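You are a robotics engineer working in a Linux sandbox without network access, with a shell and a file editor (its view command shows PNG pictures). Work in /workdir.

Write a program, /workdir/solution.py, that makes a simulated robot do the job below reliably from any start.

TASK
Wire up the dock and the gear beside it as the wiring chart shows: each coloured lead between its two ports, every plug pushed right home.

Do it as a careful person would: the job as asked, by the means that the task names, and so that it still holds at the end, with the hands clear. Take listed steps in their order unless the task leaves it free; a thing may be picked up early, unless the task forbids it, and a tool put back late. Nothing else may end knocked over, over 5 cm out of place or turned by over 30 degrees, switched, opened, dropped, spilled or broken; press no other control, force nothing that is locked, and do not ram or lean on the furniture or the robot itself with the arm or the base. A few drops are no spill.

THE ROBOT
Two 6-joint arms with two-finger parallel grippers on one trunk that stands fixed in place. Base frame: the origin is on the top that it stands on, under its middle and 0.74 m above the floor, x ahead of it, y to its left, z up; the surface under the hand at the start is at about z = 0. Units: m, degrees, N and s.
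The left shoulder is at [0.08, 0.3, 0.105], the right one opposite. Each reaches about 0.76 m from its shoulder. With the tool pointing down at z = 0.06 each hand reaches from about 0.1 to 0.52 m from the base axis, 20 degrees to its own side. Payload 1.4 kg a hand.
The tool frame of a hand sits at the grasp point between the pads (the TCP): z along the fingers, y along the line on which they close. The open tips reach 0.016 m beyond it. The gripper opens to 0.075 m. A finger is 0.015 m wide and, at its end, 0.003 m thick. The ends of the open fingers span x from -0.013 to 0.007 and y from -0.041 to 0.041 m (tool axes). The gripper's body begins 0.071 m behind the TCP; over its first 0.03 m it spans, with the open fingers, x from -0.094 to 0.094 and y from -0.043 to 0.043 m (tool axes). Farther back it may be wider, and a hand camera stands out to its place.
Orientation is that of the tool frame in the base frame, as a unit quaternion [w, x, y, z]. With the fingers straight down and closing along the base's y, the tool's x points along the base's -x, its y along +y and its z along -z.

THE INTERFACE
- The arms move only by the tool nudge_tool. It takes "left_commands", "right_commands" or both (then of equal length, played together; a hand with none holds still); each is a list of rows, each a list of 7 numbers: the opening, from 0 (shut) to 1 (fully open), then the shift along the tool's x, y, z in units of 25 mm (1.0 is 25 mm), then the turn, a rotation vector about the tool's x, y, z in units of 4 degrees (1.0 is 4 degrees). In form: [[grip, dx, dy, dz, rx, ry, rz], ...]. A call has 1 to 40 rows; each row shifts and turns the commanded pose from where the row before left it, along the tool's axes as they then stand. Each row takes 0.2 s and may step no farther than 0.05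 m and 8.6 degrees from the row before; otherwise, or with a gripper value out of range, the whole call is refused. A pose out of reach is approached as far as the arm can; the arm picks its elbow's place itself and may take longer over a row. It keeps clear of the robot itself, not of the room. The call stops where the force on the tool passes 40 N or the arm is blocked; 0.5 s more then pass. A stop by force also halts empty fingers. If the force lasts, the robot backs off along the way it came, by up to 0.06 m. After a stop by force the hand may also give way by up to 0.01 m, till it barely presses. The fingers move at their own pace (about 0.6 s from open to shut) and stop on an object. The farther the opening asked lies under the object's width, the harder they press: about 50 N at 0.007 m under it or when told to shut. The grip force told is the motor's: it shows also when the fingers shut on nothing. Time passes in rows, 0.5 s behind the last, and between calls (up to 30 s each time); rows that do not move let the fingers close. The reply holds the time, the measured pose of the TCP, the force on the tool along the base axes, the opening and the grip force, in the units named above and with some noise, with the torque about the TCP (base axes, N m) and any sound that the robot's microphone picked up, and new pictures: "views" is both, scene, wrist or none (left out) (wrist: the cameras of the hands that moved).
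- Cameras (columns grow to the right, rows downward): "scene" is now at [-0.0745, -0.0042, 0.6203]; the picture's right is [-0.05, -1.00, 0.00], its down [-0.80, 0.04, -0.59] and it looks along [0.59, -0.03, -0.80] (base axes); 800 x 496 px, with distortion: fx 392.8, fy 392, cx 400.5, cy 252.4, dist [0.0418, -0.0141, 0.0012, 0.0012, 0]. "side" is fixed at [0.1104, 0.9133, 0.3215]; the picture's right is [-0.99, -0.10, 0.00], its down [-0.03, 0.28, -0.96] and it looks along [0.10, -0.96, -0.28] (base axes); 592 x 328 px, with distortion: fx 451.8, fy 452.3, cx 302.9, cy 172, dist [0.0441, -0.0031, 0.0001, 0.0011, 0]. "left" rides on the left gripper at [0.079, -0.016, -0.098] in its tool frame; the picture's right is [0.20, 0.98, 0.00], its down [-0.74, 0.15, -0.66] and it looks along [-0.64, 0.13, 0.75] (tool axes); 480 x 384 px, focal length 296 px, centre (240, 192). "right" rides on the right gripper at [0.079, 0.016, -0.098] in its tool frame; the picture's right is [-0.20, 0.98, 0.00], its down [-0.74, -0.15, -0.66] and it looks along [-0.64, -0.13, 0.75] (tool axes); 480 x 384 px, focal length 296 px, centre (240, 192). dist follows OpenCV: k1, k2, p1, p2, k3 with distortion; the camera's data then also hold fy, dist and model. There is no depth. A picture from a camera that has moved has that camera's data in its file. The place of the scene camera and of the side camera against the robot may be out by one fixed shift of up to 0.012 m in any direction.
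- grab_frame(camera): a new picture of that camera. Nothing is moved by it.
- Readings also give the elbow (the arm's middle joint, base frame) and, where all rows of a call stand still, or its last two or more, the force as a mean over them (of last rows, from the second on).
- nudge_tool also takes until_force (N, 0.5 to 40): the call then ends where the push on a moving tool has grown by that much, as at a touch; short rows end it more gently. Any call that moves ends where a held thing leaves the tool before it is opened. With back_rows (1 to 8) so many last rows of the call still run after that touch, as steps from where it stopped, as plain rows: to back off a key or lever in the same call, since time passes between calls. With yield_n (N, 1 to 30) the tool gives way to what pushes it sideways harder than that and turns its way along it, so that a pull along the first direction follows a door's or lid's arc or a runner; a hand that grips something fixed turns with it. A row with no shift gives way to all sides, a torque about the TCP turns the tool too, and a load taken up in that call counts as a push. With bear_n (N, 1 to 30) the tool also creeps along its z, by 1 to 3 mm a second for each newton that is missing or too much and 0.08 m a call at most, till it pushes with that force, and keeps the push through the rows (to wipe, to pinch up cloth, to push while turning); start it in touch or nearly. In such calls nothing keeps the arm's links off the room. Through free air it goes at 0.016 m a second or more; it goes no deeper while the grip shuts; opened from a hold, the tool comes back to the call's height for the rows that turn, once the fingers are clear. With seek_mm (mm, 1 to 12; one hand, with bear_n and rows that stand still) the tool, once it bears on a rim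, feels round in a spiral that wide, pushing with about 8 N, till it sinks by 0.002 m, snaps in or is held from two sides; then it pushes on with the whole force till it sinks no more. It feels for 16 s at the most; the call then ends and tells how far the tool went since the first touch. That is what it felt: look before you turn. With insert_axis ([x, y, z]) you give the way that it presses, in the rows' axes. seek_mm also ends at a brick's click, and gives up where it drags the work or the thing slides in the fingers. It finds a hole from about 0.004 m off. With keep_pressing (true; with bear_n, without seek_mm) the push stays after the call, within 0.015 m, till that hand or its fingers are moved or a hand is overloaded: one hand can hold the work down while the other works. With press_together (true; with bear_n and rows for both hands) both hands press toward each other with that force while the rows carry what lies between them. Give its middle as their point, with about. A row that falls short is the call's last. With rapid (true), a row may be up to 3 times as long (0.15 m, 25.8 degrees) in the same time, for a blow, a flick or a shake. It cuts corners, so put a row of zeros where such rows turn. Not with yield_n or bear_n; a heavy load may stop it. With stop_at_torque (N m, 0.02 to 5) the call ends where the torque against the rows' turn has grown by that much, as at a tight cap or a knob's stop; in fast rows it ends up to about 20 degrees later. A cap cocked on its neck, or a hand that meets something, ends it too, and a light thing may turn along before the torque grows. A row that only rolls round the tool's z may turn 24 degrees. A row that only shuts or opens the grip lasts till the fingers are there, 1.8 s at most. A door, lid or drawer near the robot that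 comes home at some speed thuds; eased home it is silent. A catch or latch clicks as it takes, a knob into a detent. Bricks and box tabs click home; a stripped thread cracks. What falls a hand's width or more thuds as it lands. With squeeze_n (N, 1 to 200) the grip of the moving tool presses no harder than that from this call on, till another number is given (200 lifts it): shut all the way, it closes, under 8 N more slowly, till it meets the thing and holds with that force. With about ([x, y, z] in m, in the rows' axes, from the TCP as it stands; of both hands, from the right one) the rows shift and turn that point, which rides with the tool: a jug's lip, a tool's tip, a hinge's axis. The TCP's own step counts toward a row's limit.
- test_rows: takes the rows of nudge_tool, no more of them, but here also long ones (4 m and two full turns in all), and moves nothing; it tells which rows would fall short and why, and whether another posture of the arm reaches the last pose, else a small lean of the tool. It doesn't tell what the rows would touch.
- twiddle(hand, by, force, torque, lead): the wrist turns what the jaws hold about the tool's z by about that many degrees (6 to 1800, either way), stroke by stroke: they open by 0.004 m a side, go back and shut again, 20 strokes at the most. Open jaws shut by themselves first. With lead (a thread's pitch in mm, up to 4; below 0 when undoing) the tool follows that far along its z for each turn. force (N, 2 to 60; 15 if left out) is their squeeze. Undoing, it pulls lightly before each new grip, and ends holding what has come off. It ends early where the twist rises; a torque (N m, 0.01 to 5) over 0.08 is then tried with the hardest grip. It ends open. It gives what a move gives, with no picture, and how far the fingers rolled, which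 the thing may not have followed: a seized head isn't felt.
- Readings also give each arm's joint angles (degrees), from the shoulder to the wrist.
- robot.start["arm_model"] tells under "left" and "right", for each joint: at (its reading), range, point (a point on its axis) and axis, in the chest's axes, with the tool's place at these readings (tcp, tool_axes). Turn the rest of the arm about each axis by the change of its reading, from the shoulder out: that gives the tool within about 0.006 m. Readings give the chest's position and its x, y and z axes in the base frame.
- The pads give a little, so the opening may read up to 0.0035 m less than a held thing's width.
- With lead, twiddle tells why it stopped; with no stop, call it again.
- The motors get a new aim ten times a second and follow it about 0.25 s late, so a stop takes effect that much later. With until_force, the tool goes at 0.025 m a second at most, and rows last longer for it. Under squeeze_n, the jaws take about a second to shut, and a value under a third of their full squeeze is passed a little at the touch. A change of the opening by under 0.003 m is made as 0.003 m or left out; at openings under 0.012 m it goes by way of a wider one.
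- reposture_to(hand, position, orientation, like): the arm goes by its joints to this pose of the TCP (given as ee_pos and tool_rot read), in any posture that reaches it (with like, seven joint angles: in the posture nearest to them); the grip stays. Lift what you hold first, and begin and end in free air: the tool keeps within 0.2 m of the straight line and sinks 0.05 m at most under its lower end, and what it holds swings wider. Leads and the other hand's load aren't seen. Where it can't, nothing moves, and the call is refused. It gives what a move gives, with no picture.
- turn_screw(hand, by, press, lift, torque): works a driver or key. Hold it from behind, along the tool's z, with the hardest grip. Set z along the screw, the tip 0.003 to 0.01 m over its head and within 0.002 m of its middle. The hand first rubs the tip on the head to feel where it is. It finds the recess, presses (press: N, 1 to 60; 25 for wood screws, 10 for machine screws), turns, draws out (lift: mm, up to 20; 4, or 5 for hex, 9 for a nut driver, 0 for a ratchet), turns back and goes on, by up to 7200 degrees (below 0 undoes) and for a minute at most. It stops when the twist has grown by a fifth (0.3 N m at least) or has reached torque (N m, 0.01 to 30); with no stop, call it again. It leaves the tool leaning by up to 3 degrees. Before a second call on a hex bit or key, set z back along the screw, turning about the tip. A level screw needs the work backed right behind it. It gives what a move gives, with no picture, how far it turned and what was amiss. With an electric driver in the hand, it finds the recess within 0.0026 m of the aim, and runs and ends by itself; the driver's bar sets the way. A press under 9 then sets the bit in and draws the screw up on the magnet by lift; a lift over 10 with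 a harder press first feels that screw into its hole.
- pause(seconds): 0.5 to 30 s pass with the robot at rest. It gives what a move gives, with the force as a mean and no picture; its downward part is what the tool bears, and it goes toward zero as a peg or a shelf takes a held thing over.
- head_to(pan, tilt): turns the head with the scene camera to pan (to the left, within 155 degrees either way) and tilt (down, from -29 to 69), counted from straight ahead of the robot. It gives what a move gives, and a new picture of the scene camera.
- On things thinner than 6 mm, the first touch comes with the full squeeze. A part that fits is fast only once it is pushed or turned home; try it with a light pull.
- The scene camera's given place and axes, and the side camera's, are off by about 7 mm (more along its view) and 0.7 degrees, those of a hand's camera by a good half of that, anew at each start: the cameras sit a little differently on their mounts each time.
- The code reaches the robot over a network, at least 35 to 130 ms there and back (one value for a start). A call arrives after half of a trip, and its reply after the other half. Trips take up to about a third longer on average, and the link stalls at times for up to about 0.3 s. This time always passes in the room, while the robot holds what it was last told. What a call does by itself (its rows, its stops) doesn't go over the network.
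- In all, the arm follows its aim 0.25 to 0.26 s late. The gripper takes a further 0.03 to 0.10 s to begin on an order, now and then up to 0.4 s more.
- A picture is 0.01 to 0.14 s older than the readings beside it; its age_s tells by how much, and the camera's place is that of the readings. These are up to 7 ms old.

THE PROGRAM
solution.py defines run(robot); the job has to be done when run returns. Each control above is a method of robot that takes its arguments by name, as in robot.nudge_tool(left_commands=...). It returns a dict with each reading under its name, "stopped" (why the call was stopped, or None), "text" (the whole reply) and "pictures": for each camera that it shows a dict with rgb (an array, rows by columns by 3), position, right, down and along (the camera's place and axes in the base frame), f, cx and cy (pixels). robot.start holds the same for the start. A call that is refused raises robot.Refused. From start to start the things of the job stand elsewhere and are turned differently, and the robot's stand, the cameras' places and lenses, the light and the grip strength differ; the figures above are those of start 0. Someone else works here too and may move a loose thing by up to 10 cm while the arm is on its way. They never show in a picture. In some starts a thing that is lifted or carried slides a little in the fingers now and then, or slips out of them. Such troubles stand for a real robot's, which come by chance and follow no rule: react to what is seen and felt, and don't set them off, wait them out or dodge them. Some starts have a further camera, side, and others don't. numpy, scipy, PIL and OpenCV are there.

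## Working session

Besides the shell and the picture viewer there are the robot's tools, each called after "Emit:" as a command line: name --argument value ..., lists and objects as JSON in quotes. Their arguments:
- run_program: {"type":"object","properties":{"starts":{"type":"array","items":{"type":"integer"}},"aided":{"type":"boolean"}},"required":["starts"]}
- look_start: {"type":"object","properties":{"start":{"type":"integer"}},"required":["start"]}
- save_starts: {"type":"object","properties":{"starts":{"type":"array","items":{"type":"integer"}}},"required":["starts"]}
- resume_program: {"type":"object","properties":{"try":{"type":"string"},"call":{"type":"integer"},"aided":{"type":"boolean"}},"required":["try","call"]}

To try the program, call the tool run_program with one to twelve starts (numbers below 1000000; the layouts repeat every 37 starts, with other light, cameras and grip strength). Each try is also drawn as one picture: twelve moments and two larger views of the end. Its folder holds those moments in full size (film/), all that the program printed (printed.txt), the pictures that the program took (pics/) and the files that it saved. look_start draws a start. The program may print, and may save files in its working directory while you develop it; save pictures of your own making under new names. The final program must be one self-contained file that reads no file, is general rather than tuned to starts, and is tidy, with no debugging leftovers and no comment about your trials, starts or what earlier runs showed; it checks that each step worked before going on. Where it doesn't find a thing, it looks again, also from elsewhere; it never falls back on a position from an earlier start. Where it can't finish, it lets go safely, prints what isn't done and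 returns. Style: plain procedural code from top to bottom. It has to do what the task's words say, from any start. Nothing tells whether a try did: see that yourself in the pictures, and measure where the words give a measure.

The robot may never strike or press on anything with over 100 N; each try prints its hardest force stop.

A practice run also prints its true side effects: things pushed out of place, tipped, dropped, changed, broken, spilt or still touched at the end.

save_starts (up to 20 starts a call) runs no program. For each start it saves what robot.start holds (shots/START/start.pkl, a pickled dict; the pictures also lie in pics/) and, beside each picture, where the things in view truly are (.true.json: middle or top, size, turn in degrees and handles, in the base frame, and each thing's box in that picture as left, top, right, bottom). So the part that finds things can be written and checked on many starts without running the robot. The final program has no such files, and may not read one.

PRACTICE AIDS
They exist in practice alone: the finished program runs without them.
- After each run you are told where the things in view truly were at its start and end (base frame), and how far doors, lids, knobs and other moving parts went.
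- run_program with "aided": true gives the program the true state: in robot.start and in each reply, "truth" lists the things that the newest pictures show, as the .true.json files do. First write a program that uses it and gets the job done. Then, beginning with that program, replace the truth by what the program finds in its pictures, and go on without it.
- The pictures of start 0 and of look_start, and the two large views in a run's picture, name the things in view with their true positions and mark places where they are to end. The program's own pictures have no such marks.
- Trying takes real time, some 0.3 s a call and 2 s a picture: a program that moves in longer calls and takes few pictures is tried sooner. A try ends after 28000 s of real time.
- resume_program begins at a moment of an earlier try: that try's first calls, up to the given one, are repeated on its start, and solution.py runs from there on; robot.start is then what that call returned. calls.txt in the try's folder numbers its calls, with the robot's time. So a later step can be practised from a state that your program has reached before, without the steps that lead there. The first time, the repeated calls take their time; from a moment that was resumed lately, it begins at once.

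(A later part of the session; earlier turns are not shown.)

```bash
cd /workdir; wc -l src/*.py; cat src/m_take.py
```

```text
     9 src/a_head.py
    82 src/b_geom.py
    62 src/c_arm.py
   129 src/d_row.py
    31 src/d_scene.py
    67 src/e_cal.py
    91 src/f_room.py
    43 src/g_finger.py
   108 src/h_plug.py
   138 src/i_move.py
   185 src/j_find.py
   124 src/k_ready.py
    98 src/l_plan.py
   237 src/m_take.py
   313 src/n_insert.py
   218 src/o_run.py
    14 src/p_main.py
    10 src/t1.py
     4 src/t2.py
    12 src/t3.py
    14 src/t4.py
    17 src/t5.py
    18 src/t6.py
     7 src/t7.py
    36 src/x_dbg.py
    41 src/y_trace.py
  2108 total


# ---------------------------------------------------------------- taking and moving loose plugs

def hand_view(hand, centre, reach):
    pic, C = S['pic'][hand], camera(hand)
    hidden = finger_mask(hand) | solid_mask(pic, C, [HANDS[hand == 'left']])
    return make_view(pic, C, hidden, centre[:2] - reach, centre[:2] + reach, .001)


def in_sight(eye, place):
    """True if no device stands between the eye and this place."""
    ray = np.linspace(eye, place, 30)[:22, None]
    return not ((ray > BOXES[:, :3] - .006) & (ray < BOXES[:, 3:] + .006)).all(2).any()


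def look_at(hand, place, yaw, variant=0, lift=0.):
    """Takes a picture of this place of the desk from close above, if possible along the heading yaw."""
    bearing = heading(place - S['arm'][hand]['points'][0])
    yaw, lift = bearing + np.clip(wrap(yaw - bearing), -95, 95), max(lift, .016 if S['home'] and place[0] > -.15 else 0)
    turns = np.roll([yaw, (yaw + bearing) / 2, bearing, 0, bearing + 50, bearing - 50], -variant).tolist()
    stances = ((10, .02, .05), (0, .01, .05), (15, .05, .07), (25, .075, .075), (-15, -.01, .065), (40, .11, .085))
    for aside in (0, .04, .08):
        for (tilt, ahead, z), turn in product(stances, turns + [bearing + 90, bearing - 90] * (aside > 0)):
            aim = apply(frame([place[0], place[1], z + lift], about(2, bearing)), [aside, 0, 0])
            T = frame(aim, about(2, turn)) @ frame([-ahead, 0, 0], tool_rot(0, tilt))
            C = T @ S['mount'][hand]
            u, v = project(S['pic'][hand], C, place)[0]
            shown = in_sight(C[:3, 3], place) and (not aside or 50 < u < 430 and 40 < v < 200)
            if shown and travel(hand, reachable(hand, T, OPEN, .008), OPEN, look=True):
                return hand_view(hand, place, .12 + lift)
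    return None


def look_closely(hand, plug):
    """The plug as the hand's camera shows it from close by, or None if it isn't there."""
    least = .4 if plug.get('sure', 0) > .7 else .5
    for variant in (0, 1, 2):
        place = middle(plug['P'])
        view = look_at(hand, place, heading(plug['P'][:, 0]), variant)
        found = find_plugs(view, plug['colour']) if view else []
        if found:
            plug = {**plug, **max(found, key=lambda seen: min(seen['sure'], .7) - 6 * np.linalg.norm(middle(seen['P']) - place))}
            if np.linalg.norm(middle(plug['P']) - place) < .035 and plug['sure'] > least:
                return plug
        elif variant:
            break
    S['absent'].append((plug['colour'], place))
    return None


def let_go(hand, width, rise=.03):
    """Opens the fingers to this width and lifts them off."""
    S['load'].pop(hand, None)
    follow(hand, [], width, hold=3)
    slide(hand, over(tool(hand), rise))


def shut_at(hand, T):
    """Comes the last bit down to T, eases off if the fingertips lean on the desk, and shuts them; gives the width of what they hold."""
    creep(hand, T, hold=1)
    if force(hand)[2] > 15:
        follow(hand, [(S['aim'][hand] + S['q'][hand]) / 2])
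    follow(hand, [], 0, hold=5)
    return opening(hand)


def take(hand, T, width):
    """Comes down to T with the fingers open to this width and shuts them; gives the width of what they hold."""
    if not travel(hand, joints_for(hand, over(T)), width, hold=1):
        return None
    return shut_at(hand, T if slide(hand, over(T, .006), hold=2, step=.012) else tool(hand))


def fits(width, size):
    return width is not None and -.0023 < width - size < .0006


def fast_ends(colour):
    """Where the lead's cord leaves a plug that is in."""
    return [np.array([-.04, PORTS[port][3]]) for port in S['home'].intersection(S['wiring'][colour])]


def bare_places(colour, view, near, beside_own=False, reach=.28):
    """Bare spots of the desk within the reach of the lead's cord, from the nearest on."""
    spots = bare_spots(view, .022, colour if beside_own else None)
    spots = spots[(spots[:, 0] < -.08) & (spots[:, 0] > -.33) & (spots[:, 1] < .5)]
    spots = spots[cdist(spots, [S['arm'][hand]['points'][0, :2] for hand in HANDS]).min(1) > .18]
    for end in fast_ends(colour):
        spots = spots[np.linalg.norm(spots - end, axis=1) < reach]
    while len(spots):
        spot = spots[np.argmin(np.linalg.norm(spots - near[:2], axis=1))]
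        spots = spots[np.linalg.norm(spots - spot, axis=1) > .03]
        yield spot


def put_away(hand, port, view):
    """Lays down the plug meant for this port if the hand still holds it, in the open if it can get there, and notes where to look for it."""
    colour = colour_of(port)
    ends = np.r_[FINGER[0], apply(S['load'][hand], [[.012, 0, -.003], [0, 0, -.007], [-.028, 0, -.007]])]
    R = tool_rot(heading(tool(hand)[:, 1]) - 90, 38)
    if opening(hand) > .001:
        for spot in islice(bare_places(colour, view, np.array([-.17, tool(hand)[1, 3]])), 30):
            T = frame([*spot, .002 - (ends @ R[2]).min()], R)
            if can_grip(hand, T, .025) and travel(hand, joints_for(hand, over(T))):
                slide(hand, T, until_force=15)
                break
        else:
            slide(hand, shifted(tool(hand), dz=.012 - apply(tool(hand), ends)[:, 2].min()), until_force=15)
    P = tool(hand) @ S['load'][hand]
    S['laid'] = dict(colour=colour, ports=[port], P=lying(middle(P), heading(P[:, 0]), plug_size(colour)))
    let_go(hand, .028)


def carry(hand, P, T, width, goal):
    """Grips the plug at T and sets it on the desk at goal, still held; true if that worked."""
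    held, there = take(hand, T, width), goal @ inv(P) @ T
    if held is not None and held > .008:
        S['load'][hand] = inv(T) @ P
        if slide(hand, over(T, .025)) and travel(hand, joints_for(hand, over(there, .025))):
            return slide(hand, there, hold=1, until_force=25) and opening(hand) > .008
        slide(hand, shifted(tool(hand), dz=T[2, 3] + .002 - tool(hand)[2, 3]))
    return False


def regrip_plan(hand, plug, view, crossed, crowded):
    """A grip from above, a better pose for the plug on the desk, and the direct plan from there; None if there are none."""
    colour, P, size = plug['colour'], plug['P'], plug_size(plug['colour'])
    grips = [(T, width) for T, width in islice(lifting_grips(hand, P, size, .005 if crowded else .0012), 8) if T[:3, 1] @ P[:3, 1] > 0]
    if grips and any(serves(hand, port) for port in plug['ports']):
        spots = list(islice(bare_places(colour, view, apply(P, [.06, 0, 0]) if crossed else middle(P), True), 25))
        for spot in [middle(P)] * int(P[0, 3] < -.06 and not crossed and not crowded) + spots:
            for angle in sorted(range(-90, 91, 18), key=lambda angle: abs(wrap(angle - heading(P[:, 0])))):
                goal = lying(spot, angle, size)
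                for plan in direct_plans(plug, goal, [hand]):
                    for T, width in grips:
                        if can_grip(hand, goal @ inv(P) @ T, width):
                            return T, width, goal, plan
    return None


def take_in_two_grips(hand, plug, T, width, goal, plan):
    """Moves the plug to goal, and changes the grip there with the fingers loosely round it, since its cord would swing it back."""
    if not carry(hand, plug['P'], T, width, goal):
        return None
    follow(hand, [], opening(hand) + .004, hold=2)
    slide(hand, shifted(plan['T'], dz=.002), hold=2)
    return shut_at(hand, plan['T'])


def better_poses(plug, view, tries):
    """Poses nearer to the plug's port, each with the pose halfway there and the pose that it must be possible to take it from.
    They turn it the way that uncurls its cord: right ahead, or only a little if the cord swings it back; any way round as a last resort."""
    colour, place, size = plug['colour'], middle(plug['P'])[:2], plug_size(plug['colour'])
    port = min(plug['ports'], key=lambda port: abs(PORTS[port][3] - place[1]))
    side = 45 if port == S['wiring'][colour][0] else -45
    start = wrap(heading(plug['P'][:, 0]) - side) + side
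    ahead, little = sorted(range(-90, 91, 30), key=abs), start - np.sign(start) * np.array([40, 20, 0])
    for angles, uncurl in [(ahead, True), (little, True)][::(-1) ** tries] + [(ahead, False)]:
        for spot, angle in product(islice(bare_places(colour, view, np.array([-.17, PORTS[port][3]]), reach=.38), tries // 2, 80), angles):
            goal = lying(spot, angle, size)
            if all(np.linalg.norm(apply(goal, [-.094, 0, 0])[:2] - end) < .31 for end in fast_ends(colour)):
                halfway = lying((place + spot) / 2, (start + angle) / 2, size) if uncurl else goal
                yield goal, halfway, goal if angles is ahead else lying(spot, start, size)


def pass_on(hand, plug, view, tries):
    """Lays the plug where a hand that serves its port can take it; gives its new pose, or None. One that stands on edge is tipped over."""
    size, roll = plug_size(plug['colour']), abs(roll_of(plug['P']))
    P = lying(middle(plug['P']), heading(plug['P'][:, 0]), size)
    tip_over = frame([0, 0, .008], about(0, 45 * (-1) ** tries)) if roll > 50 else np.eye(4)
    grips = list(islice(lifting_grips(hand, P, size), 6))
    for goal, halfway, settled in better_poses(plug, view, tries) if grips else ():
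        for T, width in grips:
            if joints_for(hand, over(halfway @ inv(P) @ T)) is not None and can_grip(hand, goal @ tip_over @ inv(P) @ T, width):
                if min(steps_needed(other, plug, settled) for other in HANDS) > (settled is not goal):
                    break
                done = carry(hand, P, T, width, goal @ tip_over)
                let_go(hand, width)
                return goal if done else None
    return None


def pinches(hand, plug, behind):
    """Grips on a free stretch of the cord, if possible this far behind the body's front, with that piece's pose and distance from the plug's middle."""
    cord, marks, colour = plug['cord'], plug['marks'], plug['colour']
    zone = np.array([(x, y, 0) for x in np.arange(-.021, -.006, .002) for y in np.arange(-.01, .0101, .002)])
    others, options = [other for other in COLOURS if other != colour], []
    for n in range(1, len(cord) - 1):
        piece = lying(cord[n], heading(cord[n - 1] - cord[n + 1]), CORD)
        alike = covered(plug['view'], apply(piece, zone), [colour]) * (abs(zone[:, 1]) > .005)
        beside, above = (covered(plug['view'], apply(piece, zone + [0, 0, z]), others) for z in (0, .014))
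        if marks[n - 1:n + 1].min() > .2 and np.maximum(beside, alike).mean() < .08:
            awkward = 300 * max(0, cord[n, 0] + .03) - 12 * min(marks[n], .5) + 30 * (.046 + .008 * n < behind) + 10 * (above.mean() > .08)
            options.append((n + awkward, n, piece))
    for _, n, piece in sorted(options):
        for T, width in islice(lifting_grips(hand, piece, CORD, -.001), 3):
            yield T, width, piece, .032 + .008 * n


def pinch_cord(hand, T, width):
    """Shuts the fingertips on the cord at T, pressed to the desk the more the hand leans; true if they hold it."""
    for deeper in .005 * abs(T[2, 1]) + np.array([0, .003]):
        held = take(hand, shifted(T, dz=-deeper), width)
        if held is None or held > .0012:
            return held is not None
        let_go(hand, width)
    return False


def drag_ways(hand, plug, view, crossed_at):
    """Pinches with a shift that draws the plug to a bare spot and leaves the cord slack, and whether that shift crosses another lead.
    Those that don't cross one and that pull along the cord come first."""
    colour, place, ways = plug['colour'], middle(plug['P'])[:2], []
    spots = islice(bare_places(colour, view, apply(plug['P'], [-.08 - crossed_at, 0, 0]), True), 40)
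    spots = [spot for spot in spots if np.linalg.norm(spot - place) > .045]
    for (n, (T, width, piece, trail)), (m, spot) in product(enumerate(islice(pinches(hand, plug, crossed_at + .014), 18)), enumerate(spots)):
        pinch, slack = middle(piece)[:2], plug.get('cord length', CORD_LENGTH) - trail
        shift = spot + (spot - place) * trail / np.linalg.norm(spot - place) - pinch
        if all(np.linalg.norm(pinch + shift - end) <= max(slack, np.linalg.norm(pinch - end)) for end in fast_ends(colour)):
            path = np.c_[pinch + np.linspace(0, 1, 120)[:, None] * shift, np.full(120, .004)]
            snags = bool(covered(view, path, [other for other in COLOURS if other != colour]).max() > .5)
            bend = abs(wrap(heading(shift) - heading(-piece[:, 0])))
            ways.append((2 * n + m + 60 * snags + max(0, bend - 70) / 2, T, width, shift, snags, lying(spot, heading(place - spot), plug_size(colour))))
    return [way[1:] for way in sorted(ways, key=lambda way: way[0])]


def drag_cord(hand, plug, view, crossed_at=0, must=True):
    """Pinches the cord behind the plug and draws the plug out into the open; gives where the plug should then lie, or None.
    It passes over other leads only if it must."""
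    for T, width, shift, snags, goal in drag_ways(hand, plug, view, crossed_at):
        there, lift = shifted(T, *shift), .025 if snags else .01
        if (must or not snags) and can_grip(hand, there, width) and reachable(hand, over(shifted(T, *shift / 2), lift), width, .001) is not None:
            done = pinch_cord(hand, T, width) and slide(hand, over(T, lift)) and slide(hand, over(there, lift), step=.015)
            let_go(hand, .02)
            return goal if done else plug['P']
    return None
```

```bash
cd /workdir; cat src/o_run.py src/p_main.py
```

```text
# ---------------------------------------------------------------- the job
# S['misses'] lists the tries that failed, each by the lead's colour, the place and the hand.
# S['absent'] lists the colours and places where a close look showed no plug.
# S['laid'] is the plug that had to be laid down last.

def misses(colour):
    return [miss for miss in S['misses'] if miss[0] == colour]


def best_hand(plug):
    """The hand that can plug it in directly, or else after a change of grip, or else one that can at least move it."""
    colour, P = plug['colour'], plug['P']

    def effort(hand):
        steps = (0, .15, .4, .8)[steps_needed(hand, plug, P)]
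        reach = np.linalg.norm((P[:3, 3] - S['arm'][hand]['points'][0])[:2])
        across = min(abs(PORTS[port][3] - S['arm'][hand]['points'][0, 1]) for port in plug['ports'])
        failed = sum(miss[2] == hand for miss in misses(colour))
        return steps + .3 * abs(reach - .27) + 3 * max(0, reach - .48) + .4 * across + .1 * failed ** 2
    return min(HANDS, key=effort)


def pick_up(plug, view):
    """Gets the plug into a hand, ready for its port, after moving it to a handier place if need be; gives that plan, or None."""
    size, drags, fumble = plug_size(plug['colour']), 0, None
    passes = len(misses(plug['colour']))
    for _ in range(7):
        hand = S['last hand'] = best_hand(plug)
        park(HANDS[hand == 'left'])
        plug = look_closely(hand, plug)
        if plug is None:
            return None
        backs, crowd = [back for back in crossings(plug) if back < .07], crowding(plug)
        plug['P'] = rolled_pose(plug, fumble) if fumble else plug['P']
        crossed, crowded, rolled = bool(backs), crowd > 25, abs(roll_of(plug['P'])) > 1
        blocked, fumble = min(backs, default=1) < .04 or crowd > 130 or fumble is not None and not rolled, None
        P = drag_cord(hand, plug, view, max(backs + [0]), blocked) if (crossed or blocked) and drags < 2 else None
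        if P is not None:
            plug, drags = dict(plug, P=P), drags + 1
            continue
        P, plan = plug['P'], next(direct_plans(plug, plug['P'], [hand]), None)
        steps = regrip_plan(hand, plug, view, crossed, crowded) if (crossed or crowded or not plan) and not rolled else None
        if steps:
            held, (P, plan) = take_in_two_grips(hand, plug, *steps), steps[2:]
        elif plan:
            held = take(hand, plan['T'], plan['width'])
        else:
            P, passes = pass_on(hand, plug, view, passes), passes + 1
            P = drag_cord(hand, plug, view) if P is None else P
            if P is None:
                return None
            plug = dict(plug, P=P)
            continue
        if fits(held, size[1]):
            S['load'][hand] = gripped(tool(hand), P)
            slide(hand, over(plan['T'], .04))
            return plan
        let_go(hand, plan['width'])
        plug = dict(plug, P=lying(middle(P if held else plug['P']), heading((P if held else plug['P'])[:, 0]), size))
        fumble = 0 if held is None else held if held > .008 else None
    return None


def wire(plug, view):
    """Gets one plug into a free port of its lead; true if it went in."""
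    plan = pick_up(plug, view)
    if plan is None:
        return False
    hand, port = plan['hand'], plan['port']
    if plug_in(hand, plug['colour'], port):
        leave_plug(hand, port)
    else:
        lost = opening(hand) < .008
        put_away(hand, port, view)
        if not lost:
            return False
    check_port(port, view)
    return port in S['home']


def ports_for(plug, plugs):
    """The ports that this plug may go to: of two plugs side by side the left one takes the left port, or the cord would loop.
    If the lead's other plug doesn't show, it may lie on a side that is hidden."""
    ports, P, view = free_ports(plug['colour']), plug['P'], plug['view']
    mates = [inv(P) @ other['P'] for other in plugs if other['colour'] == plug['colour'] and other is not plug and other['sure'] > .5]
    sides = [M[1, 3] for M in mates if M[0, 0] > .3 and np.linalg.norm(M[:2, 3]) < .16][:1]
    if not mates:
        sides = [y for y in (-.053, .053) if sample(view['hidden'], project(view['pic'], view['C'], apply(P, [-.014, y, 0]))).all()]
    return [ports[int(sides[0] > 0)]] if len(sides) == 1 and len(ports) == 2 else ports


def noted(notes, plug):
    return sum(note[0] == plug['colour'] and np.linalg.norm(note[1] - middle(plug['P'])) < .025 for note in notes)


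def choose_plug(view):
    """The plug to do next: of a lead that is begun, or one close to the fronts, or one whose lead will not come to lie on other plugs."""
    plugs = [plug for colour in COLOURS if free_ports(colour) for plug in find_plugs(view, colour)[:len(free_ports(colour)) + 1]]
    plugs = [plug for plug in plugs if plug['sure'] > .45]
    for plug in plugs:
        plug['ports'] = ports_for(plug, plugs)

    def rank(plug):
        colour, place = plug['colour'], middle(plug['P'])
        left, right = (PORTS[port][3] for port in S['wiring'][colour])
        x, y = np.reshape([middle(other['P'])[:2] for other in plugs if other['colour'] != colour and other['sure'] > .5], (-1, 2)).T
        buried = .1 * (right - .02 < y) * (y < left + .02) * (x > -.25) + .25 * (np.minimum(abs(y - left), abs(y - right)) < .06) * (x > -.11)
        failed = .06 * len(misses(colour)) + .3 * (noted(S['misses'], plug) // 2 + noted(S['absent'], plug))
        urgent = .3 * (len(free_ports(colour)) == 1) + .3 * (place[0] > -.05 and place[1] < .2 and plug['sure'] > .6) + .1 * place[0]
        return failed + buried.sum() - urgent + .25 * (left + right) + .02 * len(plug['ports']) + max(0, .6 - plug['sure']) * 2
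    return min([plug for plug in plugs if noted(S['absent'], plug) < (4 if plug['sure'] > .7 else 2)], key=rank, default=None)


def hand_near(place):
    hand = min(HANDS, key=lambda hand: abs(np.linalg.norm(place[:2] - S['arm'][hand]['points'][0, :2]) - .28))
    park(HANDS[hand == 'left'])
    return hand


def cord_in_view(view, colour, near, ahead, steps):
    """The cord that runs in this direction from near this point on, as far as it can be seen."""
    traces = []
    for x, y in product((.038, .023), np.linspace(-.012, .012, 7)):
        cord, marks = trace_cord(view, colour, frame(np.r_[near, 0], about(2, heading(-ahead))) @ frame([x, y, 0]), steps)
        clear = (marks > .15) & ~sample(view['hidden'], project(view['pic'], view['C'], np.insert(cord, 2, .003, axis=1)))
        seen = np.r_[0, np.flatnonzero(clear[1:] & clear[:-1]) + 1]
        end = seen[np.r_[np.diff(seen) > 7, True].argmax()] + 1
        traces.append((cord[:end], marks[:end]))
    return max(traces, key=lambda trace: trace[1].sum())


def cord_from_afar(view, colour):
    """The lead's cord as the scene camera shows it, running toward a loose end."""
    for port in S['home'].intersection(S['wiring'][colour]):
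        eye, rear = view['C'][:3, 3], apply(port_pose(port), [-.038, 0, 0])
        return cord_in_view(view, colour, (eye + (rear - eye) * eye[2] / (eye[2] - rear[2]))[:2], np.array([-1, 0]), 52)[0]
    spots = view['low'] + np.argwhere(desk_map(view, colour) * view['seen'] > .6) * view['cell']
    traces = [cord_in_view(view, colour, spot, way, 40) for spot in spots[::len(spots) // 8 + 1] for way in np.r_[np.eye(2), -np.eye(2)]]
    return sorted(traces, key=lambda trace: -trace[1].sum())[len(misses(colour)) % 3][0] if traces else []


def follow_lead(colour):
    """Follows the cord to a loose end. If no plug shows there, or one that has resisted, draws that end out. Gives the plug to go for, or None."""
    view = desk_view(0)
    far = cord_from_afar(view, colour)
    for n in range(len(far) - 8, 5, -6):
        hand = hand_near(far[n])
        close = look_at(hand, np.r_[far[n], 0], heading(far[n] - far[n - 2]), 0, .02)
        if close is None:
            continue
        for plug in find_plugs(close, colour):
            if plug['sure'] > .5 and not noted(S['absent'] + S['misses'], plug):
                return plug
        cord, marks = cord_in_view(close, colour, far[n - 4], far[n - 2] - far[n - 4], 18)
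        if len(cord) > 5:
            end = dict(colour=colour, P=lying(2 * cord[-1] - cord[-4], heading(cord[-1] - cord[-4]), plug_size(colour)), view=close)
            P = drag_cord(hand, {**end, 'cord': cord[::-1], 'marks': marks[::-1], 'cord length': .008 * (n - 4 + len(cord))}, view, .04)
            if P is not None:
                return dict(end, P=P)
    return None


def search_desk(colour, view):
    """Looks over the desk with the hands' cameras for a plug that the scene camera can't make out, the likeliest places first."""
    shown = desk_map(view, colour) * view['seen']
    chance = cv2.GaussianBlur(shown, (0, 0), .006 / view['cell']) + .12 * (1 - view['seen'])
    places = view['low'] + np.moveaxis(np.indices(chance.shape), 0, 2) * view['cell']
    chance[(places[..., 0] > -.04) | (places[..., 0] < -.38) | (abs(places[..., 1]) > .56)] = -1
    while chance.max() >= 0:
        place = places[np.unravel_index(chance.argmax(), chance.shape)]
        chance[np.linalg.norm(places - place, axis=2) < .12] = -1
        hand = hand_near(place)
        close = look_at(hand, np.r_[place, 0], 0, len(S['misses']), .04)
        for plug in find_plugs(close, colour) if close else ():
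            found = plug['sure'] > .45 and noted(S['absent'], plug) < 2 and look_closely(hand, plug)
            if found:
                return found
    return None


def next_plug(view, variant):
    """The plug to go for: one that was just laid down, or the best one in view, or else one that a search turns up."""
    laid, S['laid'] = S['laid'], None
    if laid and variant < 3:
        near = [plug for plug in find_plugs(view, laid['colour']) if plug['sure'] > .5 and np.linalg.norm(middle(plug['P']) - middle(laid['P'])) < .1]
        return dict(min(near, key=lambda plug: np.linalg.norm(middle(plug['P']) - middle(laid['P'])), default=laid), ports=laid['ports'])
    plug = choose_plug(view)
    if plug and noted(S['misses'], plug) > noted(S['absent'], plug) and len(misses(plug['colour'])) % 2:
        found = follow_lead(plug['colour'])
    elif plug is None and variant:
        colours = [colour for colour in COLOURS if free_ports(colour)]
        colour = colours[variant % len(colours)]
        found = variant % 3 and follow_lead(colour) or search_desk(colour, view)
    else:
        return plug
    return dict(found, ports=free_ports(found['colour'])) if found else plug


def wire_all(rounds=45):
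    S['misses'], S['absent'], S['laid'], variant = [], [], None, 0
    for _ in range(rounds):
        view = desk_view(variant)
        if S['popped'] or len(S['home']) == len(PORTS):
            check_ports(sorted(S['home']), view)
            if len(S['home']) == len(PORTS):
                return
            view = desk_view(variant)
        plug = next_plug(view, variant)
        if plug and wire(plug, view):
            S['misses'], variant = [miss for miss in S['misses'] if miss[0] != plug['colour']], 0
            continue
        if plug:
            S['misses'].append((plug['colour'], middle(plug['P']), S['last hand']))
        elif variant:
            check_ports(range(len(PORTS)), view)
        variant += 1


def run(robot):
    begin(robot)
    trouble = get_ready()
    if trouble:
        print('Nothing is wired:', trouble)
    else:
        wire_all()
        for port, (device, label, *_) in enumerate(PORTS):
            if port not in S['home']:
                print(f'Not done: the {colour_of(port)} lead is not in the {label} port of the {device}')
    for hand in HANDS:
        park(hand)
```

```bash
cd /workdir; cat src/n_insert.py src/l_plan.py
```

```text
# ---------------------------------------------------------------- plugging in
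# S['load'] holds a held plug's pose in the tool's frame.
# S['skew'] takes the hand's pose as its joints read to its pose as its camera last saw it against the fronts.

PLAY = np.array([.004, .008, .008, .026, .024, .02])  # a joint follows its order evenly once it has run this far one way
FLEX = .0012  # how much deeper the plug's end reads under a light push
SUNK = .0036  # it reads deeper than this under a firm push only if it is in the socket
PECKS = ((0, .3), (0, -.7), (0, 1.3), (0, -1.7), (0, 2.3), (1.1, .3), (-1.1, .3), (0, -2.7), (0, 3.3), (1.1, -.9), (-1.1, -.9), (1.1, 1.5), (-1.1, 1.5))


def correct_by_sight(hand):
    """Renews the skew from the hand's newest picture; true if the fronts were found in it."""
    fix = find_fronts(S['pic'][hand], S['skew'] @ camera(hand), 2)
    if fix:
        S['skew'] = fix['C'] @ inv(camera(hand))
    return fix is not None


def rear_rise(hand, colour):
    """How much higher than thought the held plug's rear edge shows in the hand's newest picture; None if it doesn't show."""
    pic, size = S['pic'][hand], plug_size(colour)
    ys, zs = np.linspace(-1, 1, 15) * (size[1] / 2 - .0016), np.arange(.007, -.007, -.0001)
    points = [(ROUNDING - size[0], y, z - size[2] / 2) for y in ys for z in zs]
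    pixels = project(pic, S['mount'][hand], apply(S['load'][hand], points))
    shown = cv2.remap(colour_maps(pic)[colour], np.float32(pixels)[None], None, cv2.INTER_LINEAR).reshape(len(ys), -1)
    hidden = sample(finger_mask(hand, True), pixels).reshape(len(ys), -1)
    edges = []
    for line, behind in zip(shown, hidden):
        drops = [n for n in np.flatnonzero((line[:-1] > .5) & (line[1:] <= .5)) if 15 <= n < len(zs) - 15]
        edges += [zs[n] for n in drops if line[n - 15:n].mean() > .7 and line[n:n + 15].mean() < .3 and not behind[n - 5:n + 5].any()][:1]
    edges = np.array(edges)
    support = (abs(edges[:, None] - edges) < .0003).sum(1)
    return None if support.max(initial=0) < 2 else float(np.median(edges[abs(edges - edges[support.argmax()]) < .0003]))


def tip_place(hand, port):
    """Where the end of the held plug is, counted from the middle of the port's mouth."""
    return apply(inv(port_pose(port)) @ S['skew'] @ tool(hand) @ S['load'][hand], [PLUGS[PORTS[port][2]][3], 0, 0])


def tip_joints(hand, port, x, y, z):
    """The joint readings that put the end of the held plug at this place."""
    P = inv(S['skew']) @ port_pose(port, x - PLUGS[PORTS[port][2]][3], y, z)
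    q = joints_for(hand, P @ inv(S['load'][hand]), S['q'][hand], -3)
    return S['q'][hand] if q is None else q


def press(hand, port, push, q=None, **options):
    """Orders the soft joints so far beyond q that the plug's end pushes into the port with this force; gives its depth."""
    q = S['q'][hand] if q is None else q
    T, axes, points = forward(S['arm'][hand], q)
    lever = jacobian(axes, points, apply(T @ S['load'][hand], [PLUGS[PORTS[port][2]][3], 0, 0]))[0]
    follow(hand, [q + lever * push / STIFFNESS], **options)
    return tip_place(hand, port)[0]


def line_up(hand, port, x, y, z, look=False):
    """Brings the plug's end near this place, with every joint running the way that it will run into the port."""
    near, far = tip_joints(hand, port, x, y, z), tip_joints(hand, port, x - .005, y, z)
    follow(hand, [far + np.sign(far - near) * PLAY, near], hold=1, look=look)
    if look:
        correct_by_sight(hand)


def advance(hand, port, depths, y, z):
    """Goes on through these depths, allowing for the present lag of the joints."""
    lag = S['aim'][hand] - S['q'][hand]
    follow(hand, [tip_joints(hand, port, x, y, z) + lag for x in depths], hold=1)


def slide_load(hand, by):
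    """Takes the held plug to stand out farther by so much, along the line on which the camera sees its rear edge."""
    ray = apply(S['load'][hand], [-.026, 0, -.006]) - S['mount'][hand][:3, 3]
    S['load'][hand] = shifted(S['load'][hand], *ray * by / (ray @ S['load'][hand][:3, 0]))


def feel_front(hand, port):
    """Presses the plug's end on the front above the socket, and so learns how far the plug stands out of the fingers; true if it met the front."""
    for _ in range(2):
        line_up(hand, port, -.007, 0, .006, look=True)
        depth, push = press(hand, port, 5), 5
        for _ in range(6):
            gain = press(hand, port, push) - depth
            depth += gain
            if push == 8 and gain < .0012:
                draw_back(hand, port, depth - .005)
                slide_load(hand, FLEX - depth)
                return True
            if gain > .004 and tip_place(hand, port)[2] > .02:
                break
            push = 5 if gain > .004 else 8
        slide_load(hand, -depth)
    return False


def peck(hand, port, y, z, look=False):
    """Sets the plug's end straight against this place of the front and presses lightly; true if it may be in the socket."""
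    line_up(hand, port, -.004, y, z, look)
    advance(hand, port, [-.003, -.0015], y, z)
    advance(hand, port, [-.0005, .001, .0025], y, z)
    return press(hand, port, 8) > FLEX + .0004


def draw_back(hand, port, x):
    """Eases off the push, and draws the plug's end straight back to this depth."""
    at = tip_place(hand, port)
    follow(hand, [tip_joints(hand, port, depth, at[1], at[2]) for depth in (at[0] - .002, x)], step=.008)


def astray(hand, port):
    """True if the hand has gone where it couldn't with the plug's end in the socket."""
    x, y, z = tip_place(hand, port)
    return x > PLUGS[PORTS[port][2]][3] + .01 or np.hypot(y, z) > .011


def push_home(hand, port):
    """Pushes the plug in harder and harder till it snaps, gives it a last firm push, and eases off; true if it snapped."""
    across, snaps = tip_place(hand, port)[1:], S['snaps']
    for push in (10, 13, 16, 19, 21, 22):
        depth = press(hand, port, push, tip_joints(hand, port, tip_place(hand, port)[0], *across))
        if S['snaps'] > snaps:
            break
        if push == 13 and depth < SUNK or astray(hand, port):
            return False
    for push, back in ((23, 0), (15, 0), (4, .002), (1, 0)):
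        press(hand, port, push, tip_joints(hand, port, tip_place(hand, port)[0] - back, *across))
    if S['snaps'] > snaps:
        S['snapped'].add(port)
    return S['snaps'] > snaps


def push_anew(hand, port, depth):
    """Takes a fresh, square grip on a plug whose end stands this deep in the port, and pushes it home; true if it snapped."""
    follow(hand, [], PLUGS[PORTS[port][2]][1] + .01, hold=3)
    line_up(hand, port, depth - .003, 0, 0)
    advance(hand, port, [depth - .002, depth - .001], 0, 0)
    advance(hand, port, [depth], 0, 0)
    follow(hand, [], 0, hold=4)
    return fits(opening(hand), PLUGS[PORTS[port][2]][1]) and push_home(hand, port)


def insert(hand, port):
    """Pecks round the socket's place till the plug's end sinks in, and pushes the plug home; true if it snapped."""
    stops = S['stops']
    if not feel_front(hand, port):
        return False
    for n, (y, z) in enumerate(PECKS):
        if S['stops'] > stops:
            return False
        if peck(hand, port, y / 1000, z / 1000, look=not n) and push_home(hand, port):
            return True
        if tip_place(hand, port)[0] > .004:
            break
        draw_back(hand, port, -.004)
    for _ in range(2):
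        depth = tip_place(hand, port)[0]
        if depth > .004 and not astray(hand, port) and push_anew(hand, port, min(depth, PLUGS[PORTS[port][2]][3] - .001)):
            return True
    return False


def plug_in(hand, colour, port):
    """Takes the plug that the hand holds to the port and pushes it home; true if it went in. At first a doubtful grip is given up."""
    size = plug_size(colour)
    before = port_pose(port, -.07, 0, .022) @ inv(S['load'][hand])
    views = [frame(before[:3, 3] + [back, 0, 0], tool_rot(0, tilt)) for tilt in (22, 30, 38) for back in (0, -.02)]
    if not any(travel(hand, reachable(hand, T, size[1], .008), look=True) for T in views) or not fits(opening(hand), size[1]):
        return False
    sight_row(hand)
    anchor(hand)
    rise = rear_rise(hand, colour)
    if rise is None and len(misses(colour)) < 2:
        return False
    rise = .0005 if rise is None else rise
    S['load'][hand] = S['load'][hand] @ frame([0, 0, rise])
    slide_load(hand, .0015 + 4 * max(0, rise - .001))
    if not can_insert(hand, port, S['load'][hand], size[1], .001):
        return False
    S['skew'] = np.eye(4)
    slide(hand, port_pose(port, -size[3] - .02, 0, .01) @ inv(S['load'][hand]))
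    if insert(hand, port):
        return True
    draw_back(hand, port, -.025)
    return False


def leave_plug(hand, port):
    """Opens the fingers round a plug that is in, and draws them away."""
    S['load'].pop(hand, None)
    follow(hand, [], PLUGS[PORTS[port][2]][1] + .008, hold=3)
    slide(hand, tool(hand) @ frame([0, 0, -.04]), step=.015)
    S['home'].add(port)
    S['laid'] = None


# ---------------------------------------------------------------- checking the ports
# S['seat'] holds how far each plug seemed to stand out when it was first seen home, since the light shifts its edges a little.

OUTS = np.arange(-.005, .022, .0001)


def colour_of(port):
    return next(colour for colour in COLOURS if port in S['wiring'][colour])


def hand_for(port):
    return min(HANDS, key=lambda hand: abs(S['arm'][hand]['points'][0, 1] - PORTS[port][3]))


def edge_colours(pic, C, port, x, facing):
    """The colours at one of the rounded top edges of a plug, if that stood out of the port by each of OUTS."""
    _, width, height, _ = PLUGS[PORTS[port][2]]
    edge = np.array([x, 0, height / 2 - ROUNDING]) + about(1, facing)[:, 2] * ROUNDING
    points = edge + [(-out, y, 0) for out in OUTS for y in np.linspace(-1, 1, 9) * (width / 2 - .003)]
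    pixels = np.float32(project(pic, C, apply(port_pose(port), points))).reshape(len(OUTS), -1, 2)
    return cv2.GaussianBlur(cv2.remap(np.float32(pic['rgb']), pixels, None, cv2.INTER_CUBIC).mean(1), (1, 0), 0, sigmaY=4)


def out_by_front_edge(pic, C, port):
    """How far the plug stands out, from the step in colour at which its plain top begins."""
    line = edge_colours(pic, C, port, -ROUNDING, 40)
    steps = np.linalg.norm(line[10:160] - line[:150], axis=1)
    uneven = [np.linalg.norm(line[n + 20:n + 110] - line[n + 60:n + 110].mean(0), axis=1).max() for n in range(len(steps))]
    first = max(np.argmax(steps - .5 * np.array(uneven)) - 5, 0)
    return OUTS[first + np.argmax(steps[first:first + 11]) + 5]


def out_by_rear_edge(pic, C, port):
    """How far the plug stands out, from the gleam on its rear edge."""
    line = edge_colours(pic, C, port, ROUNDING - PLUGS[PORTS[port][2]][0], -45).sum(1)
    rise, fall = line[20:170] - line[:150], line[20:170] - line[40:190]
    return OUTS[np.argmax(np.minimum(rise, fall) + .5 * fall) + 20]


def standing_out(hand, port):
    """How far the plug in this port stands out from its seat in the hand's newest picture: infinite if the port is empty, None if unclear."""
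    pic, C, colour = S['pic'][hand], S['skew'] @ camera(hand), colour_of(port)
    gray = cv2.cvtColor(pic['rgb'], cv2.COLOR_RGB2GRAY).astype(np.float32)
    empty = any(MARKS[int(found[0])][2] == port and found[3] == PORT_Z for found in match_marks(pic, gray, C, .002, 1, .75))
    rear = apply(port_pose(port), [(x, y, 0) for x in np.arange(-.036, -.024, .001) for y in (-.002, 0, .002)])
    if empty or sample(colour_maps(pic)[colour], project(pic, C, rear)).mean() < .5:
        return np.inf if empty or port not in S['snapped'] else None
    front = project(pic, C, [(0, PORTS[port][3] + y, z) for y in (-.03, .03) for z in (0 if colour == 'black' else .022, .08)])
    mirrored = outline_mask(gray.shape, [front]) > 0
    fit = fit_plug(pic, C, colour, port_pose(port, -.002), (.005, .001, .0003, 0, .01, .04), mirrored | finger_mask(hand))
    return np.median([out_by_front_edge(pic, C, port), out_by_rear_edge(pic, C, port), .0005 - fit['P'][0, 3] if fit else .002])


def look_at_port(port, again=False):
    """How far the plug in this port stands out, as a hand's camera sees it from above; None if it gets no good view."""
    hand = hand_for(port)
    park(HANDS[hand == 'left'])
    stances = ((-.055, .075, 0), (-.06, .09, 0), (-.07, .105, 0), (-.07, .08, 10), (-.08, .09, 20), (-.09, .07, 25), (-.11, .08, 35))
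    for (x, z, tilt), yaw in product(stances, (20, -20) if again else (0,)):
        T = frame([0, PORTS[port][3], z], about(2, yaw)) @ frame([x, 0, 0], tool_rot(0, tilt))
        if travel(hand, reachable(hand, T, OPEN, .008), OPEN, look=True):
            fix = sight_row(hand)
            if fix:
                S['skew'] = fix['C'] @ inv(camera(hand))
                return standing_out(hand, port)
    return None


def press_again(port, out, view, redo):
    """Grips the plug just seen to stand out so far and pushes it home; with redo, it is laid on the desk unless it snaps."""
    hand, size = hand_for(port), PLUGS[PORTS[port][2]]
    width, out = size[1] + .01, np.clip(out, .001, size[3] - .003)
    was_home = port in S['home']
    S['home'].discard(port)
    for load in usual_loads(port):
        T = port_pose(port, -out - .003) @ inv(load)
        if can_insert(hand, port, load, width, .002) and travel(hand, joints_for(hand, T @ frame([0, 0, -.035])), width):
            anchor(hand)
            slide(hand, T, step=.012)
            S['load'][hand] = load
            if push_anew(hand, port, size[3] - out) or not redo:
                leave_plug(hand, port)
            else:
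                draw_back(hand, port, -.025)
                put_away(hand, port, view)
            return
    if was_home:
        S['home'].add(port)


def check_port(port, view):
    """Takes note if the plug has come out, and presses it while it stands out; true if it was handled."""
    for presses in range(4):
        out, most = look_at_port(port), S['seat'].get(port, .0003) + .0006
        if out is None or most < out < np.inf or out == np.inf and port in S['home']:
            outs = [seen for seen in (out, look_at_port(port, True)) if seen is not None]
            out = None if not outs else np.mean(outs) if max(outs) < min(outs) + .002 else min(outs)
        if out == np.inf:
            S['home'].discard(port)
            S['seat'].pop(port, None)
        elif out is not None and port in S['home'] and (out <= most or presses and out < .002):
            S['seat'].setdefault(port, max(out, -.0006))
        elif out is not None and presses < 3:
            S['seat'].pop(port, None)
            press_again(port, out, view, presses == 2 and port not in S['redone'])
            S['redone'] |= {port} - S['home']
            continue
        return presses > 0


def check_ports(ports, view):
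    """Checks these ports, and again if a plug had to be handled, since that may disturb others."""
    for _ in range(3):
        S['popped'] = False
        if not sum(check_port(port, view) for port in ports) and not S['popped']:
            break


# ---------------------------------------------------------------- planning grips

GRIPS = ((45, .027), (47, .032), (38, .027), (30, .027))  # the tool's tilt, and how far its TCP lies behind the body's front
CORD = (.028, .004, .004, 0)
CORD_LENGTH = .44


def reachable(hand, T, width, least=.003):
    """The joints for this pose if the arm is clear of things there, or None."""
    q = joints_for(hand, T)
    return q if q is not None and clearance(hand, q, width, -least - .005, loaded=False) > least and robot_allows(hand, q) else None


def grip_pose(P, width, back, tilt, roll=0., turn=0., above=.0012):
    """The tool's pose around a lying plug, opened to this width, with its lowest fingertip just above the desk."""
    lean = about(2, heading(P[:, 0]) + turn) @ about(0, roll)
    R, tips, axis = lean @ tool_rot(0, tilt), FINGER[0] + [0, width / 2, 0], apply(P, [-back, 0, 0])
    lowest = (np.r_[tips, tips * [1, -1, 1]] @ R[2]).min()
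    return frame(axis + lean[:, 2] * (above - lowest - axis[2]) / lean[2, 2], R)


def gripped(T, P):
    """Where the tool that shut at T holds a plug that lay at P: midway between the fingers and square to them."""
    L = inv(T) @ P
    ahead, across = L[:3, 0] * [1, 0, 1] / np.hypot(L[0, 0], L[2, 0]), [0, np.sign(L[1, 1]), 0]
    return frame(L[:3, 3] * [1, 0, 1], np.c_[ahead, across, np.cross(ahead, across)])


def over(T, height=.03):
    """The pose from which the tool comes down to T, in the plane between its fingers."""
    up = np.array([0, 0, 1]) - T[2, 1] * T[:3, 1]
    return shifted(T, *up * height)


def can_grip(hand, T, width, least=.003):
    return all(reachable(hand, pose, width, least) is not None for pose in (T, over(T)))


def port_pose(port, x=0., y=0., z=0.):
    return frame([x, PORTS[port][3] + y, PORT_Z + z])


def can_insert(hand, port, load, width, least=.003):
    return all(reachable(hand, port_pose(port, x, 0, z) @ inv(load), width, least) is not None for x, z in ((0, 0), (-.04, .01)))


def usual_loads(port):
    """How each of the grips holds a plug for this port."""
    size = PLUGS[PORTS[port][2]]
    P = lying((0, 0), 0, size)
    return [gripped(grip_pose(P, size[1] + .011, back, tilt), P) for tilt, back in GRIPS]


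def serves(hand, port):
    return any(can_insert(hand, port, load, PLUGS[PORTS[port][2]][1] + .005, .0035) for load in usual_loads(port))


def free_ports(colour):
    return [port for port in S['wiring'][colour] if port not in S['home']]


def direct_plans(plug, P, hands=HANDS):
    """The grips with which one hand can take the plug from the desk straight into a port, the nearest hand and port first."""
    size, roll = plug_size(plug['colour']), roll_of(P)

    def stretch(hand, port):
        shoulder = S['arm'][hand]['points'][0]
        return abs(PORTS[port][3] - shoulder[1]) + .3 * np.linalg.norm(P[:3, 3] - shoulder) + .3 * abs(PORTS[port][3] - P[1, 3])
    for hand, port in sorted([(hand, port) for hand in hands for port in plug['ports']], key=lambda pair: stretch(*pair)):
        for tilt, back in GRIPS if abs(roll) < 50 else ():
            width = size[1] + .011
            T = grip_pose(P, size[1] + .004 if abs(roll) > 1 else width, back, tilt, .8 * roll)
            if joints_for(hand, T) is not None and can_insert(hand, port, gripped(T, P), size[1] + .005, .0035) and can_grip(hand, T, width):
                yield dict(hand=hand, port=port, T=T, width=width)
                break


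def lifting_grips(hand, P, size, above=.0012):
    """The grips from above with which the hand can take a plug or a cord, the plainest first."""
    options = [(abs(roll) + abs(tilt - 5) / 3 + (.011 - spare) * 2000, spare, roll, tilt, turn) for spare in (.011, .007) for turn in (0, 180)
               for roll in (0, 12, -12, 23, -23, 33, -33) for tilt in (5, 25, -20) if abs(roll) < 30 or size[1] < .015]
    for _, spare, roll, tilt, turn in sorted(options):
        width = size[1] * np.cos(np.radians(roll)) + size[2] * abs(np.sin(np.radians(roll))) / 2 + spare
        back = .014 + .008 * np.sin(np.radians(tilt)) * np.cos(np.radians(turn))
        T = grip_pose(P, size[1], back, tilt, roll, turn, max(min(above, .0012), above - size[1] * abs(np.sin(np.radians(roll)))))
        if can_grip(hand, T, width, .0015):
            yield T, width


def steps_needed(hand, plug, P):
    """0 if the hand can plug it in straight from the pose P, 1 if after a change of grip, 2 if it can only move it, else 3."""
    if any(direct_plans(plug, P, [hand])):
        return 0
    grips = list(islice(lifting_grips(hand, P, plug_size(plug['colour'])), 8))
    ahead = any(T[:3, 1] @ P[:3, 1] > 0 for T, _ in grips) and any(serves(hand, port) for port in plug['ports'])
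    return 1 if ahead else 2 if grips else 3
```

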